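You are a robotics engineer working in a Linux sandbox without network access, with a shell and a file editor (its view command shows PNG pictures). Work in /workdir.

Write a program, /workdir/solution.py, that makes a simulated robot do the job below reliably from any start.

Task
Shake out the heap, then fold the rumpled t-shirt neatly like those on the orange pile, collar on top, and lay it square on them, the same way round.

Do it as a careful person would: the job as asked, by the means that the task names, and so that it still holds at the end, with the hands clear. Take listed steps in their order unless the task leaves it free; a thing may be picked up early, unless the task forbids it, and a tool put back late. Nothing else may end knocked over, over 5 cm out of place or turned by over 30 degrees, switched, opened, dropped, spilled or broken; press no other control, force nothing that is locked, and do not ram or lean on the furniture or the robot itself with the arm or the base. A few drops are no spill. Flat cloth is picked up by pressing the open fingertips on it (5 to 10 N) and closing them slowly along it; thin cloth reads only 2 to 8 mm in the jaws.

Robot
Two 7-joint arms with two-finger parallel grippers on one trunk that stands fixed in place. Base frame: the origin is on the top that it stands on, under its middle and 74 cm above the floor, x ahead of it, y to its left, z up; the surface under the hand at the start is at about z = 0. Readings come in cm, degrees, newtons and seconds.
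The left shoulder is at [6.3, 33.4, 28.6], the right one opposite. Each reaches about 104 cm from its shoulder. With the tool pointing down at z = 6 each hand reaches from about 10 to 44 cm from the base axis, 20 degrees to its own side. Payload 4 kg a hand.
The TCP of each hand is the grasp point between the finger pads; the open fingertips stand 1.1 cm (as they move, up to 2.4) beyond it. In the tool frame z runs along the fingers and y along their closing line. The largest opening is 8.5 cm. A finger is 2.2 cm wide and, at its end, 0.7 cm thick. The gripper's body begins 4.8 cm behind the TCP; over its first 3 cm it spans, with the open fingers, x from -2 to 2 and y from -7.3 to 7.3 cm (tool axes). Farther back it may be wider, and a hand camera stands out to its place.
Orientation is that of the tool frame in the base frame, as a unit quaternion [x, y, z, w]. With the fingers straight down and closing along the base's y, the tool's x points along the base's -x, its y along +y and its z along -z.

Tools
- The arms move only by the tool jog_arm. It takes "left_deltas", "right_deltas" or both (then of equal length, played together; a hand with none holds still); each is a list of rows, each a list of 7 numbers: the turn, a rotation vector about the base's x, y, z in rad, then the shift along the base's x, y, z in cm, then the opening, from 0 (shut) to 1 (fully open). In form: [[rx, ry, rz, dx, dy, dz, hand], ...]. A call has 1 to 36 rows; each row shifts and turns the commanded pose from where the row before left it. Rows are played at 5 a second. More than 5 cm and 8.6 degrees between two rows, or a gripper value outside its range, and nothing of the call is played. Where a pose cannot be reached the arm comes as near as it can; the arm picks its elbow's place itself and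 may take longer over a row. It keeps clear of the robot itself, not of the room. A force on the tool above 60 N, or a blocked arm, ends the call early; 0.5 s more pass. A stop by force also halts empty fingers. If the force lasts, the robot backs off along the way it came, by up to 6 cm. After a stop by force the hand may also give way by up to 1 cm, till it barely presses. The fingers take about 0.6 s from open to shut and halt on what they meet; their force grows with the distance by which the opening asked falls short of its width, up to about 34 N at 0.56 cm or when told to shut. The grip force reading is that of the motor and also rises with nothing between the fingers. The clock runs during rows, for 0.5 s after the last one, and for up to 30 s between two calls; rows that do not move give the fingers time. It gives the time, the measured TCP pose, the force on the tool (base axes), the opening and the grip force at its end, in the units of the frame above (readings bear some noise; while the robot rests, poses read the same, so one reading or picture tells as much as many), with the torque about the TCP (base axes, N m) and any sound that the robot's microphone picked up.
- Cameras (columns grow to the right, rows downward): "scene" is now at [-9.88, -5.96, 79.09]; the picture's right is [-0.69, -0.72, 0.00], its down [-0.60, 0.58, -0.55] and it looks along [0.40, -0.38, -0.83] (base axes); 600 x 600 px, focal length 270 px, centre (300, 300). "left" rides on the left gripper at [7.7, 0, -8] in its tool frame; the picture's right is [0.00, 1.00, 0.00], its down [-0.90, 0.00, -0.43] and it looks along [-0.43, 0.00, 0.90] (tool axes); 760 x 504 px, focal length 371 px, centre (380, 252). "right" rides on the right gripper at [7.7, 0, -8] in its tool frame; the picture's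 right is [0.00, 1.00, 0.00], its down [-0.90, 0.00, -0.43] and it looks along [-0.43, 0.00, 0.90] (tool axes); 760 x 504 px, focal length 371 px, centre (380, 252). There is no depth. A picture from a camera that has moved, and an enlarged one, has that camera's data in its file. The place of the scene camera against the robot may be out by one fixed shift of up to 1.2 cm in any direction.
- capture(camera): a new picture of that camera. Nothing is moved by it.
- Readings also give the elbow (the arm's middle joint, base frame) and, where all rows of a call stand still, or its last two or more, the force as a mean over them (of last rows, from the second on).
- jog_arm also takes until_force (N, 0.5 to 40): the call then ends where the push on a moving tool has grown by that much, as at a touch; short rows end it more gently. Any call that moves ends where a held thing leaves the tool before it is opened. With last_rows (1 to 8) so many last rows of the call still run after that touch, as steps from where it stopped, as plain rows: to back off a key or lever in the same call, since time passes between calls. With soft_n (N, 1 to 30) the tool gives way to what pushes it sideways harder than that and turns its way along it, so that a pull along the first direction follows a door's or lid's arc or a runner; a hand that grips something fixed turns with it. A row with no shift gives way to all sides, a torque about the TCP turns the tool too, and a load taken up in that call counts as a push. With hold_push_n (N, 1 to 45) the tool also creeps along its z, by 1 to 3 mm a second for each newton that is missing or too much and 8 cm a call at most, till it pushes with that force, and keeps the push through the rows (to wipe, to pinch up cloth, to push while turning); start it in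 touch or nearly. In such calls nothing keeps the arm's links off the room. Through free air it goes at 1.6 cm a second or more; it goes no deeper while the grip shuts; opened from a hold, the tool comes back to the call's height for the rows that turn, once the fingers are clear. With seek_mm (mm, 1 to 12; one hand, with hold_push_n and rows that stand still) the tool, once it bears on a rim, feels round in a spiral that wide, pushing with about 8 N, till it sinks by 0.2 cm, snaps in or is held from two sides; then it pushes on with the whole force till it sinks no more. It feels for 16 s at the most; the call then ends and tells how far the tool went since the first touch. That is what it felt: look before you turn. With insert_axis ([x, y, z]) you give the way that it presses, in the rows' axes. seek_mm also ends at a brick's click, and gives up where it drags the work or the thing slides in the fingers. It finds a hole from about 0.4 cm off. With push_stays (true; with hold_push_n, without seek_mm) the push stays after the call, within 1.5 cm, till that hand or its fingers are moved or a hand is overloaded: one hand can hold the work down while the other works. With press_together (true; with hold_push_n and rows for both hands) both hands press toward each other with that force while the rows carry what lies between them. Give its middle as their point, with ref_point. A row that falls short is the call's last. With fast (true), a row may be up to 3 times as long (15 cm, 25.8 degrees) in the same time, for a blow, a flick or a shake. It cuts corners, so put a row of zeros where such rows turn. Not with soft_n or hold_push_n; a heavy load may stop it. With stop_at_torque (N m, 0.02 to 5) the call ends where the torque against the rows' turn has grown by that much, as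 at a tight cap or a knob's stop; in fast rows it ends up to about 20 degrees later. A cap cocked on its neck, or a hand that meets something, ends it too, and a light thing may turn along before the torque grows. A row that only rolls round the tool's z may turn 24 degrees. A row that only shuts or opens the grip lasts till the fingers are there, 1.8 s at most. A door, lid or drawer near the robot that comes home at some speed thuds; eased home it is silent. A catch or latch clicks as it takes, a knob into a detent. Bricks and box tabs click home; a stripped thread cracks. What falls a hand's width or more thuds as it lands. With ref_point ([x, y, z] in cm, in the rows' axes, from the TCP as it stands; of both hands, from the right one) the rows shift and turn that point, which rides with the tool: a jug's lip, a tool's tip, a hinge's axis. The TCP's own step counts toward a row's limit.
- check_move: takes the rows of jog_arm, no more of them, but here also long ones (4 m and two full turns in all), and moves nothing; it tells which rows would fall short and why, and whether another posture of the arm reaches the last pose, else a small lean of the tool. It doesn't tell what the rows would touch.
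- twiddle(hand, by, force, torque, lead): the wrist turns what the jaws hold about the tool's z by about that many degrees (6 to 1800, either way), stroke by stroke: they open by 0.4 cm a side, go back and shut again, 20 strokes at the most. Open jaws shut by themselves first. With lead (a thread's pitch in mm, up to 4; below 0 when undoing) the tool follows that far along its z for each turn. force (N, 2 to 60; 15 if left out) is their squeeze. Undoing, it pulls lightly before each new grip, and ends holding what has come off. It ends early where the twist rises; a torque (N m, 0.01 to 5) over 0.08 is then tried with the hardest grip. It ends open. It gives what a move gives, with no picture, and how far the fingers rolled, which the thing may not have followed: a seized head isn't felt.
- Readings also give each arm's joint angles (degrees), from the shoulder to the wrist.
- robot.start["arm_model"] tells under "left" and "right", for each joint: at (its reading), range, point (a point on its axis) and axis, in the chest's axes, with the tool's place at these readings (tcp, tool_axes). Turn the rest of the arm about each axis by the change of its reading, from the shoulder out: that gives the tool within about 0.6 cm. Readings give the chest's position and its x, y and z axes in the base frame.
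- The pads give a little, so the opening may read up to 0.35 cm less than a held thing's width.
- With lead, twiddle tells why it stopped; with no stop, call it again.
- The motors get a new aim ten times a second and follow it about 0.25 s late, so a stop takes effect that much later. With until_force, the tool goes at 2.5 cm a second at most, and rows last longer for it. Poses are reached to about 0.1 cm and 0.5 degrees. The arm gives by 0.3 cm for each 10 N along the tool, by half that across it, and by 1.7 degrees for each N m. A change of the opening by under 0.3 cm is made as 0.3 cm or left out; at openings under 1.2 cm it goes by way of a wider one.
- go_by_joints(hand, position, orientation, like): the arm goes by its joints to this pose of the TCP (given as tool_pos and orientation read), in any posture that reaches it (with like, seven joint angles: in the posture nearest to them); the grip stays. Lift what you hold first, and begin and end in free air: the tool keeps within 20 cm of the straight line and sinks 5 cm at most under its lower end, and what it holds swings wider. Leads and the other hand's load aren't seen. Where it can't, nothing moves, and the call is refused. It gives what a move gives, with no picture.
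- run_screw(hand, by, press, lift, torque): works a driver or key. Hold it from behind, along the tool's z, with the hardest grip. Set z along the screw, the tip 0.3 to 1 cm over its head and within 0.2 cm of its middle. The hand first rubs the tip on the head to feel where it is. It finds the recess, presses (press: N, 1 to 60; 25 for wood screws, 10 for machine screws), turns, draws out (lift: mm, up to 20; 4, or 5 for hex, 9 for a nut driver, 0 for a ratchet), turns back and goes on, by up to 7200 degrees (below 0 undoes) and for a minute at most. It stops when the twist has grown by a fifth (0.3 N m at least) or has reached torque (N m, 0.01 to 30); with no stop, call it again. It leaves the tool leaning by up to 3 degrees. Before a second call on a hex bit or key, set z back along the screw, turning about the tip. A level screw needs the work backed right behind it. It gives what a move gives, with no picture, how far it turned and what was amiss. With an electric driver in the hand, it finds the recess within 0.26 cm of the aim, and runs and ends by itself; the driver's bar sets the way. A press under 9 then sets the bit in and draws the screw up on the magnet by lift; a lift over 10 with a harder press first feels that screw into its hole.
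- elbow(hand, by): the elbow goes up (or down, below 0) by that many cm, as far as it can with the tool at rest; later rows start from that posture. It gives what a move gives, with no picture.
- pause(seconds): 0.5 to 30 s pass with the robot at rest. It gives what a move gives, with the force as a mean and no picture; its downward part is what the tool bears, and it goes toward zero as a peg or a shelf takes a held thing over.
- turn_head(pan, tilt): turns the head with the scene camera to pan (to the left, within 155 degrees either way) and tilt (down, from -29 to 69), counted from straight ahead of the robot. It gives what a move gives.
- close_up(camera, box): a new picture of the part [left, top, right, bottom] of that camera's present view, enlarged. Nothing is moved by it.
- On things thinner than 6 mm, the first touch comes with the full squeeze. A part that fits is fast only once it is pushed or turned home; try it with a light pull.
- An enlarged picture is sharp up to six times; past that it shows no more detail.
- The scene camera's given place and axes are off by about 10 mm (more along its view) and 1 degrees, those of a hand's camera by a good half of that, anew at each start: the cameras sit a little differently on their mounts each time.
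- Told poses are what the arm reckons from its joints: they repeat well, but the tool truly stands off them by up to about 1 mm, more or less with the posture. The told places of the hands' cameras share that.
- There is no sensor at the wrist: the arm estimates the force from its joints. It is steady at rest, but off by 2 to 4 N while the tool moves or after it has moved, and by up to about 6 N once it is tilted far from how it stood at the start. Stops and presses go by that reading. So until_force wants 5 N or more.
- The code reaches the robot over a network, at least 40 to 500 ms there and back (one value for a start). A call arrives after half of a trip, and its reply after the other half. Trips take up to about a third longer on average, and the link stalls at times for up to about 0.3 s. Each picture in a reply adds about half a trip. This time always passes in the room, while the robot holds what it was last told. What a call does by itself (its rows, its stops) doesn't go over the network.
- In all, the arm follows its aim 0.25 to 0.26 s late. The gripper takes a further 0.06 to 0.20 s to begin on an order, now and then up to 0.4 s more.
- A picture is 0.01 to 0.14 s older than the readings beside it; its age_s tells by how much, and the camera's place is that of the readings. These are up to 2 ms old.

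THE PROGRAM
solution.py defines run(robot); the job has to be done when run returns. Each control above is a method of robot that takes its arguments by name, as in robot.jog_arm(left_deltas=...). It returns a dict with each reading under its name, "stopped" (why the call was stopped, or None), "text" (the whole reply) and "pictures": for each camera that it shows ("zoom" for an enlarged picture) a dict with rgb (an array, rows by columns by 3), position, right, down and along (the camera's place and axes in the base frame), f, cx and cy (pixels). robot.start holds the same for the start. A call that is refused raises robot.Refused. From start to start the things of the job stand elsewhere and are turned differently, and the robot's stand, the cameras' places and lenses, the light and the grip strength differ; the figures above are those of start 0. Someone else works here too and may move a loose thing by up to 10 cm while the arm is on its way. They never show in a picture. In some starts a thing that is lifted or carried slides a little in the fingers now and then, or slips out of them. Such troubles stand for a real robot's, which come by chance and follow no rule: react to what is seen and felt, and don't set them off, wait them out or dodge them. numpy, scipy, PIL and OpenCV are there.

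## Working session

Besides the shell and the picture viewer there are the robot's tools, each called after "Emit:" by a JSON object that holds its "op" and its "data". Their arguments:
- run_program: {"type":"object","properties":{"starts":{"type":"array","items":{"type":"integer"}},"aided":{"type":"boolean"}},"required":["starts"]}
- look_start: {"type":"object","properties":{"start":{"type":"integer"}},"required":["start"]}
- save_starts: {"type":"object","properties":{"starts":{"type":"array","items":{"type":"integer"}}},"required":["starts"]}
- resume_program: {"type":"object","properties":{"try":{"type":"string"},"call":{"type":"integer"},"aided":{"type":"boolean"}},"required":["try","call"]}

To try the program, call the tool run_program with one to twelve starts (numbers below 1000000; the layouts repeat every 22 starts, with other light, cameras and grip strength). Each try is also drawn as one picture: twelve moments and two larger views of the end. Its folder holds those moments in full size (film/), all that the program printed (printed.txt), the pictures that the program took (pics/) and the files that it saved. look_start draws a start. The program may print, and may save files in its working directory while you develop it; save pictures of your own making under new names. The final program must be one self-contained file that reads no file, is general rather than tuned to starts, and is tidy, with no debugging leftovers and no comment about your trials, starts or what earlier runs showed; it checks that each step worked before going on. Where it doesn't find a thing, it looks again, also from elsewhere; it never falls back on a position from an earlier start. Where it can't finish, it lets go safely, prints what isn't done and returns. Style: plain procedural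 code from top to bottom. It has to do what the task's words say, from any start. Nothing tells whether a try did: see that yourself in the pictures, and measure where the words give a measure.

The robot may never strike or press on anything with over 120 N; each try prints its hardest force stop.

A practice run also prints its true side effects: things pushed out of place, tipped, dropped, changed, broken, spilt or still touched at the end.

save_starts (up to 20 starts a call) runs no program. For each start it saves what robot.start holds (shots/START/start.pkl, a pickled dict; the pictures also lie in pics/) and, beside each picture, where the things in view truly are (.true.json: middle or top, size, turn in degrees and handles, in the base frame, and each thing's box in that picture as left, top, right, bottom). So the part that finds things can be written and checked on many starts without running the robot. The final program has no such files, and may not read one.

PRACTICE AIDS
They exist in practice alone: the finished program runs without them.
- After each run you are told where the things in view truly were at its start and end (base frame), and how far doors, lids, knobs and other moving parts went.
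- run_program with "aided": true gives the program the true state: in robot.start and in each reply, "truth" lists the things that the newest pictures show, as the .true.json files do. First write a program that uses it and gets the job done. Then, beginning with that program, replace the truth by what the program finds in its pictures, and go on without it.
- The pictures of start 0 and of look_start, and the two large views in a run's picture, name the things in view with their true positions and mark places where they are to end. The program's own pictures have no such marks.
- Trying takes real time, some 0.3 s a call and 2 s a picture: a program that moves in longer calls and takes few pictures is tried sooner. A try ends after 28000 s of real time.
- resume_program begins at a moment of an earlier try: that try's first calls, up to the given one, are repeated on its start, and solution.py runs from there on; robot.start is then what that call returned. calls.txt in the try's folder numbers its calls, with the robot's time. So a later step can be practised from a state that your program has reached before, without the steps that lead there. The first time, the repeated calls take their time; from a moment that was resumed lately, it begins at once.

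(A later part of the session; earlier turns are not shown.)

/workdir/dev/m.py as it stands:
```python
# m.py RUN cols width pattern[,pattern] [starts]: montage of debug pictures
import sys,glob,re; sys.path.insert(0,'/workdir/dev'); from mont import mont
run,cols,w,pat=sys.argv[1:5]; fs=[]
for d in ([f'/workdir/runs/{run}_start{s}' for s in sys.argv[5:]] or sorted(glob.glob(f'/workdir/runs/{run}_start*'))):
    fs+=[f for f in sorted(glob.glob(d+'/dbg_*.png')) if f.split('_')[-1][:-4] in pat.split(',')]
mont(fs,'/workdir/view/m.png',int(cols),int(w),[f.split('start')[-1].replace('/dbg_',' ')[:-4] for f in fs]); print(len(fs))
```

```bash
cd /workdir; python3 dev/sum.py 014 | cut -c1-700; python3 dev/m.py 014 6 300 z; cat dev/t_seq.py | head -60
```

```text
0 (3419s) P[.36] P[.44] st54.0/5.0 51:sheet 0.75 take inf P[.4] P[.24] st54.0/4.5 78:sheet 0.93 take 26.0 P[.52,.24] st40.7/2.5 90:Z -1 right 41 98:! edge [-13. -0.] -7.9 98:D 36 P[.36,.36] 109:! strip [18.1 18. ] {1: 11.0, -1: 6.9} {1: 0.7, -1: 0.2} hem -1.5 False 109:D 26 P[.4,.48] 122:! strip [21.4 19.6] {1: 10.2, -1: 9.5} {1: 2.1, -1: 0.2} hem -1.5 False 126:stack 1 12 P[.24,.24] 140:! done
1 (3693s) P[.48] P[.69] st46.0/3.7 48:sheet 2.33 take inf P[.52] P[.43] st43.4/5.7 74:sheet 2.15 take inf P[.2] P[.43] st53.6/4.5 102:sheet 1.3 take 12.0 P[.28,.28] st43.2/3.2 113:Z -1 left 28 119:! edge [-12.2 0. ] -3.4 119:D 37 P[.48,.52] 130:! strip [18.7 16.9] {1: 12.3, -1: 4.8} {1: 1.2, -1: 0.8} hem -0.9 False 134:stack 1 36 P[.69,.56] 148:! done
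13 (3141s) P[.53] P[.36] st51.2/3.9 51:sheet 1.05 take 33.9 P[.48,.31] st38.7/2.6 61:Z -1 right 33 67:! edge [-14. -0.] -9.5 67:D 12 P[.31,.59] 77:! strip [16.4 16.8] {1: 10.6, -1: 6.0} {1: 2.8, -1: 0.4} hem 0.0 False 77:D 13 P[.64,.56] 87:! strip [19.6 18.3] {1: 8.7, -1: 9.6} {1: 3.2, -1: 0.3} hem -0.0 False 91:stack 2 63 P[.56,.53] 105:! done
17 (3506s) P[.36] P[.43] st53.7/4.6 52:sheet 3.76 take inf P[.43] P[.43] st53.7/4.6 80:sheet 3.91 take inf P[.43] P[.36] st51.0/4.8 106:sheet 3.39 take inf P[.59] P[.26] st51.0/3.7 133:sheet 2.16 take inf 136:out of reach, approached as far as the arm P[.0] 139:F the fingers shut on not@take_far_corner 141:! strip [ 2.8 35.8] {1: 23.9, -1: 6.2} {1: 0.4, -1: 0.3} hem 2.6 False 145:stack 1 326 146:F no clear way for the ha@ pinch 148:! strip [ 2.8 35.8] {1: 23.9, -1: 6.2} {1: 0.4, -1: 0.3} hem 2.7 False 152:stack 1 328 153:! out of wall time
2 (3558s) P[.0] 28:F the fingers shut on not@ take_tip 39:F the shirt's tip was not@shake_out
20 (3849s) P[.4] P[.35] st53.8/3.8 52:sheet 1.69 take inf P[.53] P[.33] st49.7/3.5 79:sheet 1.83 take inf P[.65] P[.33] st51.3/2.6 107:sheet 1.83 take inf P[.35] P[.35] 124:out of reach, approached as far as the arm st36.0/0.3 126:out of reach, approached as far as the arm st46.3/4.0 137:sheet 2.05 take inf P[.35] P[.25] 151:out of reach, approached as far as the arm st48.5/2.7 162:! out of wall time
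3 (3872s) P[.65] P[.51] st45.8/4.3 48:sheet 1.64 take inf P[.29] P[.32] st51.5/3.6 76:sheet 2.32 take inf P[.0] 82:F the fingers shut on not@take_far_corner 84:sheet 2.45 take inf P[.21] P[.4] st51.1/3.1 107:SLIP 107:F the shirt slipped from @shake_out P[.68] st46.1/3.7 131:sheet 3.18 take inf P[.4] P[.25] st52.5/2.2 159:! out of wall time
5 (3194s) 22:F no clear way for the ha@ pinch 33:F the shirt's tip was not@shake_out
6 (3896s) P[.44] P[.44] st53.8/5.6 52:sheet 1.42 take inf P[.4] P[.4] st46.0/3.8 76:sheet 1.77 take inf P[.68] P[.36] st53.7/7.0 104:sheet 1.51 take inf P[.51] P[.36] st53.9/4.1 132:sheet 1.54 take inf P[.68] P[.32] st51.2/4.9 156:! out of wall time
7 (3439s) P[.44] P[.28] st53.9/4.3 52:sheet 2.36 take inf P[.24] P[.28] st54.0/3.7 80:sheet 1.27 take 11.7 P[.48,.32] st42.9/6.7 91:Z 1 left 35 98:! edge [11.5 -0. ] 4.4 98:D 162 P[.32,.6] 112:! strip [19.6 17.4] {1: 6.5, -1: 11.1} {1: 0.5, -1: 1.4} hem 0.3 False 117:stack 1 118 P[.24,.64] 132:! done
8 (3508s) P[.35] P[.55] st48.3/5.6 51:sheet 1.62 take inf P[.48] P[.24] st54.0/3.5 78:sheet 1.33 take inf P[.29] P[.24] st59.0/5.8 108:sheet 0.51 take 27.9 P[.48,.24] st40.6/4.2 118:Z -1 right 37 124:! edge [-11.8 -0. ] -4.2 124:D 23 P[.59,.64] 134:! strip [18. 17.1] {1: 11.9, -1: 5.2} {1: 1.5, -1: 0.4} hem 1.1 False 138:stack 1 62 P[.33,.59] 152:! done
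9 (3711s) P[.45] P[.33] st51.4/3.6 52:sheet 2.35 take inf P[.53] P[.45] st51.1/3.6 78:sheet 1.89 take inf P[.33] P[.4] st51.3/3.2 105:sheet 1.64 take inf P[.28] P[.35] st50.4/2.3 129:! out of wall time
5
exec(open('/workdir/dev/t_map.py').read().split("if __name__")[0]); exec(open('/tmp/pts.py').read())
def pr(pair,frames,h): return pair_cost(*(placed(p,frames) for p in (pair if h=='left' else pair[::-1])))
def plan(pair,frame,h,outward,slack=15): return plan_strokes({k:placed(p,frame) for k,p in by_hand(pair,h).items()},frame[2]+outward,slack)[0]
ims=[];labs=[]
STRIP=np.array([[10.5,0],[10.5,46],[-10.5,46],[-10.5,0]])
for i in map(int,sys.argv[2:]):
    setup(i)
    if abs(wrap(known.pile[2]-known.room[0]))>90: known.pile[2]+=180
    known.pile_size=np.array([23,21.]); known.pose={h:changed(known.pose[h],opening=0) for h in HANDS}
    ends=stacking_points()
    sc={h:plan_strokes(by_hand([e[::-1] for e in ends],h),known.pile[2],0)[0] for h in HANDS}; sh=min(sc,key=sc.get)
    grips=[np.array([[x,43,0]]) for x in (END_GRIP,-END_GRIP)]; hf=half_fold_points()
    t=time.time()
    spots=np.stack(np.meshgrid(np.arange(0,80,2.0),np.arange(-60,60,2.0),np.arange(0,360,5.0)),-1).reshape(-1,3)
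    spots=spots[table_room(spots)>8]; spots=spots[table_room(placed(STRIP,spots)).min(1)>0]; spots=spots[table_room(placed(covered(STRIP),spots)).min(1)>0]
    c=np.minimum(*(pr([p[[0,-1]] for p in hf],spots,h) for h in HANDS))+pr(grips,spots,sh); spots=spots[c<60]; print(i,sh,len(spots),time.time()-t)
    for side in (1,-1):
      for hem in HANDS:
        t=time.time()
        z,b=first_fold_points(side),second_fold_points(side)
        room=table_room(placed(covered(LYING*[side,1]),spots)); corner=table_room(placed(SIDE_CORNERS*[-side,1],spots))
        space=1.0*np.maximum(-room,0).sum(1)+3*(np.maximum(3-corner,0)**2).sum(1)+2*np.maximum(2-table_room(placed(covered(STRIP),spots)).min(1),0)**2
        rough=pr([p[[1,3,5,-1]] for p in z],spots,hem)+pr([p[[0,-1]] for p in b],spots,hem)+space
        out=[]
        for k in np.argsort(rough)[:150]:
            f=spots[k]; cs=[plan([p[[0,0]] for p in grips],f,sh,90,15)]; best=min([o[0] for o in out]+[600])
            if sum(cs)+rough[k]>best: continue
            cs.append(min(plan([p[[0,2,-1]] for p in hf],f,h,-90,45) for h in HANDS))
            if sum(cs)+rough[k]>best: continue
            cs+=[plan([p[[0,3,-1]] for p in b],f,hem,90+90*side,30),plan([p[[-1,5,3,1]] for p in z],f,hem,0)]
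            out.append((space[k]+sum(cs),space[k],f,cs,room[k].min()))
        im=canvas(); tot=999
        if out:
            tot,c,f,cs,room=min(out,key=lambda o:o[0]); draw(im,placed(LYING*[side,1],f)); draw(im,placed([[0,0],[12,0]],known.pile),(0,0,0))
            print('  ',i,side,hem[0],round(c),f.round(),np.round(cs),'room',round(room,1),len(out),round(time.time()-t),'carry',round(plan_carry({h:placed(p,f)[0] for h,p in by_hand(grips,sh).items()},by_hand(ends,sh),f[2]+90,15)[0]),flush=True)
        ims.append(im); labs.append(f'{i} {side}{hem[0]} {tot:.0f}')
mont(ims,sys.argv[1],4,420,labs)
```

View /workdir/view/m.png

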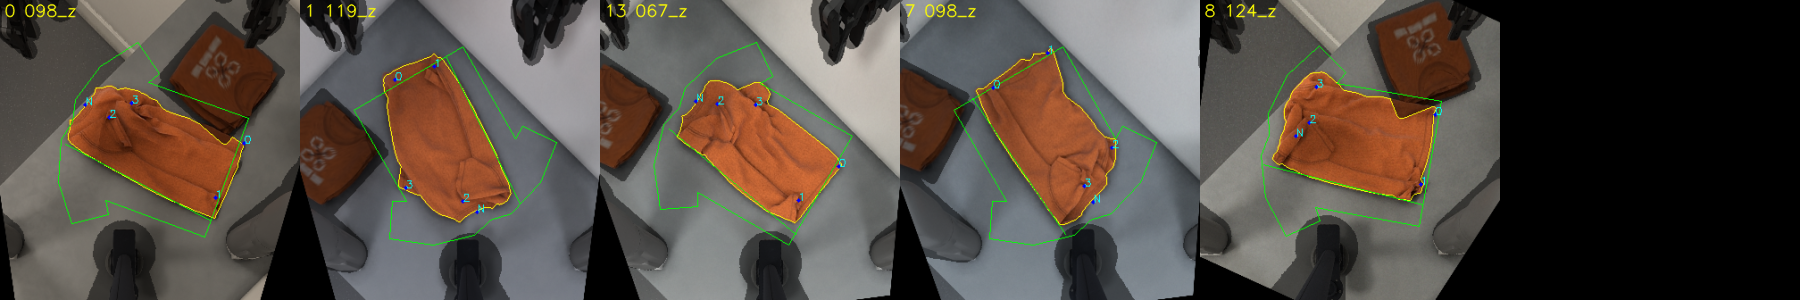

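```bash
cd /workdir; cat dev/t_zb.py; cat dev/t_map.py; cat dev/t_z.py; cat dev/layouts.py | cut -c1-300 | head -30
```

```text
exec(open('/workdir/dev/t_map.py').read().split("if __name__")[0]); exec(open('/tmp/pts.py').read())
def pr(pair,frames,h): return pair_cost(*(placed(p,frames) for p in (pair if h=='left' else pair[::-1])))
def plan(pair,frame,h,outward,slack=15): return plan_strokes({k:placed(p,frame) for k,p in by_hand(pair,h).items()},frame[2]+outward,slack)[0]
ims=[];labs=[]
for i in map(int,sys.argv[2:]):
    setup(i)
    if abs(wrap(known.pile[2]-known.room[0]))>90: known.pile[2]+=180
    known.pile_size=np.array([23,21.]); known.pose={h:changed(known.pose[h],opening=0) for h in HANDS}
    allspots=np.stack(np.meshgrid(np.arange(-10,80,2.0),np.arange(-60,60,2.0),np.arange(0,360,5.0)),-1).reshape(-1,3)
    allspots=allspots[table_room(allspots)>6]
    for side in (1,-1):
      spots=allspots[table_room(placed(LYING*[side,1],allspots)).min(1)>-2]
      room=table_room(placed(covered(LYING*[side,1]),spots)).min(1); spots,room=spots[room>-2],room[room>-2]
      for hem in HANDS:
        t=time.time()
        z,b=first_fold_points(side),second_fold_points(side)
        space=3*np.maximum(4-room,0)**2
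        rough=pr([p[[1,3,5,-1]] for p in z],spots,hem)+pr([p[[0,-1]] for p in b],spots,hem)+space
        out=[]
        for k in np.argsort(rough)[:25]:
            f=spots[k]; best=min([o[0] for o in out]+[600])
            if rough[k]>best: continue
            cs=[plan([p[[0,-1]] for p in b],f,hem,90+90*side,30),plan([p[[-1,5,3,1]] for p in z],f,hem,0)]
            out.append((space[k]+sum(cs),space[k],f,cs,room[k]))
        im=canvas(); tot=999
        if out:
            tot,c,f,cs,rm=min(out,key=lambda o:o[0]); draw(im,placed(LYING*[side,1],f)); draw(im,placed([[0,0],[12,0]],known.pile),(0,0,0))
            print('  ',i,side,hem[0],f.round(),np.round(cs),'room',round(rm,1),'max',room.max().round(1),flush=True)
        ims.append(im); labs.append(f'{i} {side}{hem[0]} {tot:.0f}')
mont(ims,sys.argv[1],4,380,labs)
exec(open('/workdir/dev/offline.py').read())
import json
from mont import mont
HALF=np.array([[17.7,0],[17.6,29.6],[21,27.6],[27,36.3],[17.3,43.8],[6,47.2],[0,45.8]])
OUT=np.vstack([HALF,HALF[-2::-1]*[-1,1]])
def setup(i):
    fake(i); known.pile=np.array(PILE[i%22],float); known.pile_size=np.array([25,22.]); known.pile_top=4.1
    if i%22==4: known.pile=np.array([0.1,54.8,-22])
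    if i%22==11: known.pile=np.array([-1.6,62,0.])
    import os
    f=f'/tmp/reach{i}.pkl'
    if os.path.exists(f): known.reach=pickle.load(open(f,'rb'))
    else: map_reach(); pickle.dump(known.reach,open(f,'wb'))
def canvas():
    X,Y=np.meshgrid(np.arange(90,-20,-0.25),np.arange(80,-80,-0.25),indexing='ij'); xy=np.stack([X,Y],-1)
    im=np.zeros(xy.shape[:2]+(3,),np.uint8); r=table_room(xy)
    im[r>0]=60
    for h,c in(('left',0),('right',1)): im[...,c]+=((r>0)&(reach_cost(h,at(xy,0))<4)).astype(np.uint8)*70
    im[pile_distance(xy)<0]=(0,100,255)
    return im
def px(p): p=np.asarray(p)[...,:2]; return np.stack([(80-p[...,1])*4,(90-p[...,0])*4],-1).round().astype(np.int32)
def draw(im,P,c=(255,255,255),closed=True): cv2.polylines(im,[px(P)],closed,c,2)
if __name__=='__main__':
    ims=[]
    for i in (0,8,1,2,3,5,7,17,4,11,13,20):
        setup(i); im=canvas(); draw(im,placed([[0,0],[12,0]],known.pile),(0,0,0))
        heap=[t['centre'] for t in json.load(open(f'/workdir/shots/{i}/pics/000_scene.true.json'))['things'] if 'club' in t['name']][0]
        cv2.circle(im,tuple(px(heap).tolist()),36,(0,100,255),1)
        for c,f in best_frames(OUT-[0,23],{},count=3): draw(im,placed(OUT-[0,23],f),(255,255,255)); print(i,round(c,1),f,table_room(placed(covered(OUT-[0,23]),f)).min().round(1))
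        ims.append(im)
    mont(ims,'/tmp/m.png',4,420,(0,8,1,2,3,5,7,17,4,11,13,20))
exec(open('/workdir/dev/t_sheet.py').read().split("if __name__")[0])
import re
def shirt_frame_view(f,frame,lo=(-32,-8),hi=(32,54),k=10):
    pic,mid,size,z,shirt,kk=pickle.load(open(f,'rb'))
    X,Y=np.meshgrid(np.arange(lo[0],hi[0],1/k),np.arange(hi[1],lo[1],-1/k))
    xy=frame[:2]+X[...,None]*unit(frame[2])+Y[...,None]*unit(frame[2]+90)
    im=sample(pic['rgb'],project(pic,at(xy,z)))
    im=np.clip(im.astype(float)*170/np.percentile(im[...,0],90),0,255).astype(np.uint8)
    px=lambda p:np.round(np.stack([(np.asarray(p)[...,0]-lo[0])*k,(hi[1]-np.asarray(p)[...,1])*k],-1)).astype(np.int32)
    return im,px,shirt
if __name__=='__main__':
    ims=[];labs=[]
    for d in sorted(glob.glob(f'/workdir/runs/{sys.argv[1]}_start*')):
        Z=[l for l in open(d+'/log.txt') if l.startswith('first fold')]
        for l,f in zip(Z,sorted(glob.glob(d+'/view_*_z.pkl'))):
            side=int(l.split()[2]); frame=np.array(re.search(r'\[(.*)\]',l)[1].split(),float)
            im,px,shirt=shirt_frame_view(f,frame)
            cv2.polylines(im,[px(OUTLINE)],True,(0,255,0),1); cv2.polylines(im,[px([[side*10.5,0],[side*10.5,46]])],True,(255,255,0),1)
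            for g in SIDE_GRIPS: cv2.circle(im,tuple(px([side*(21-g[0]),g[1]]).tolist()),5,(255,255,255),1)
            cs=within(np.array(shirt['own_corners']+[shirt['neck']]),frame)
            for i,c in enumerate(cs): cv2.circle(im,tuple(px(c).tolist()),4,(0,0,255),-1); cv2.putText(im,'0123N'[i],tuple(px(c).tolist()),0,0.7,(0,255,255),2)
            print(d[-7:],l.strip(),cs.round(1).tolist())
            ims.append(im[...,::-1].copy()); labs.append(d.split('start')[-1])
    mont(ims,'/workdir/view/m.png',3,640,labs)
import json,numpy as np,pickle,sys
sys.path.insert(0,'/workdir/dev')
ROOM={0:(225,30.2,84.2),1:(315,47.8,70.2),2:(315,44.8,79.8),3:(315,45.8,70.2),4:(0,50.2,78),5:(315,46.8,80.8),6:(315,45,79.2),7:(315,41.2,80.2),8:(225,30.5,84),9:(315,42.8,79.8),10:(315,44.8,77.2),11:(0,50.2,78.8),12:(315,45.8,70.2),13:(315,44.8,79.8),14:(225,30.2,84.2),15:(315,44.2,78.8),16:(315,44
PILE={}
for i in range(22):
    for c in('scene','left','right'):
        for t in json.load(open(f'/workdir/shots/{i}/pics/000_{c}.true.json'))['things']:
            if 'folded' in t['name'] and t['centre'][2]>2: PILE[i]=(*t['centre'][:2],t['yaw']+90)
PILE.setdefault(4,(0,60,-12)); PILE.setdefault(11,(-1,63,0))
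```

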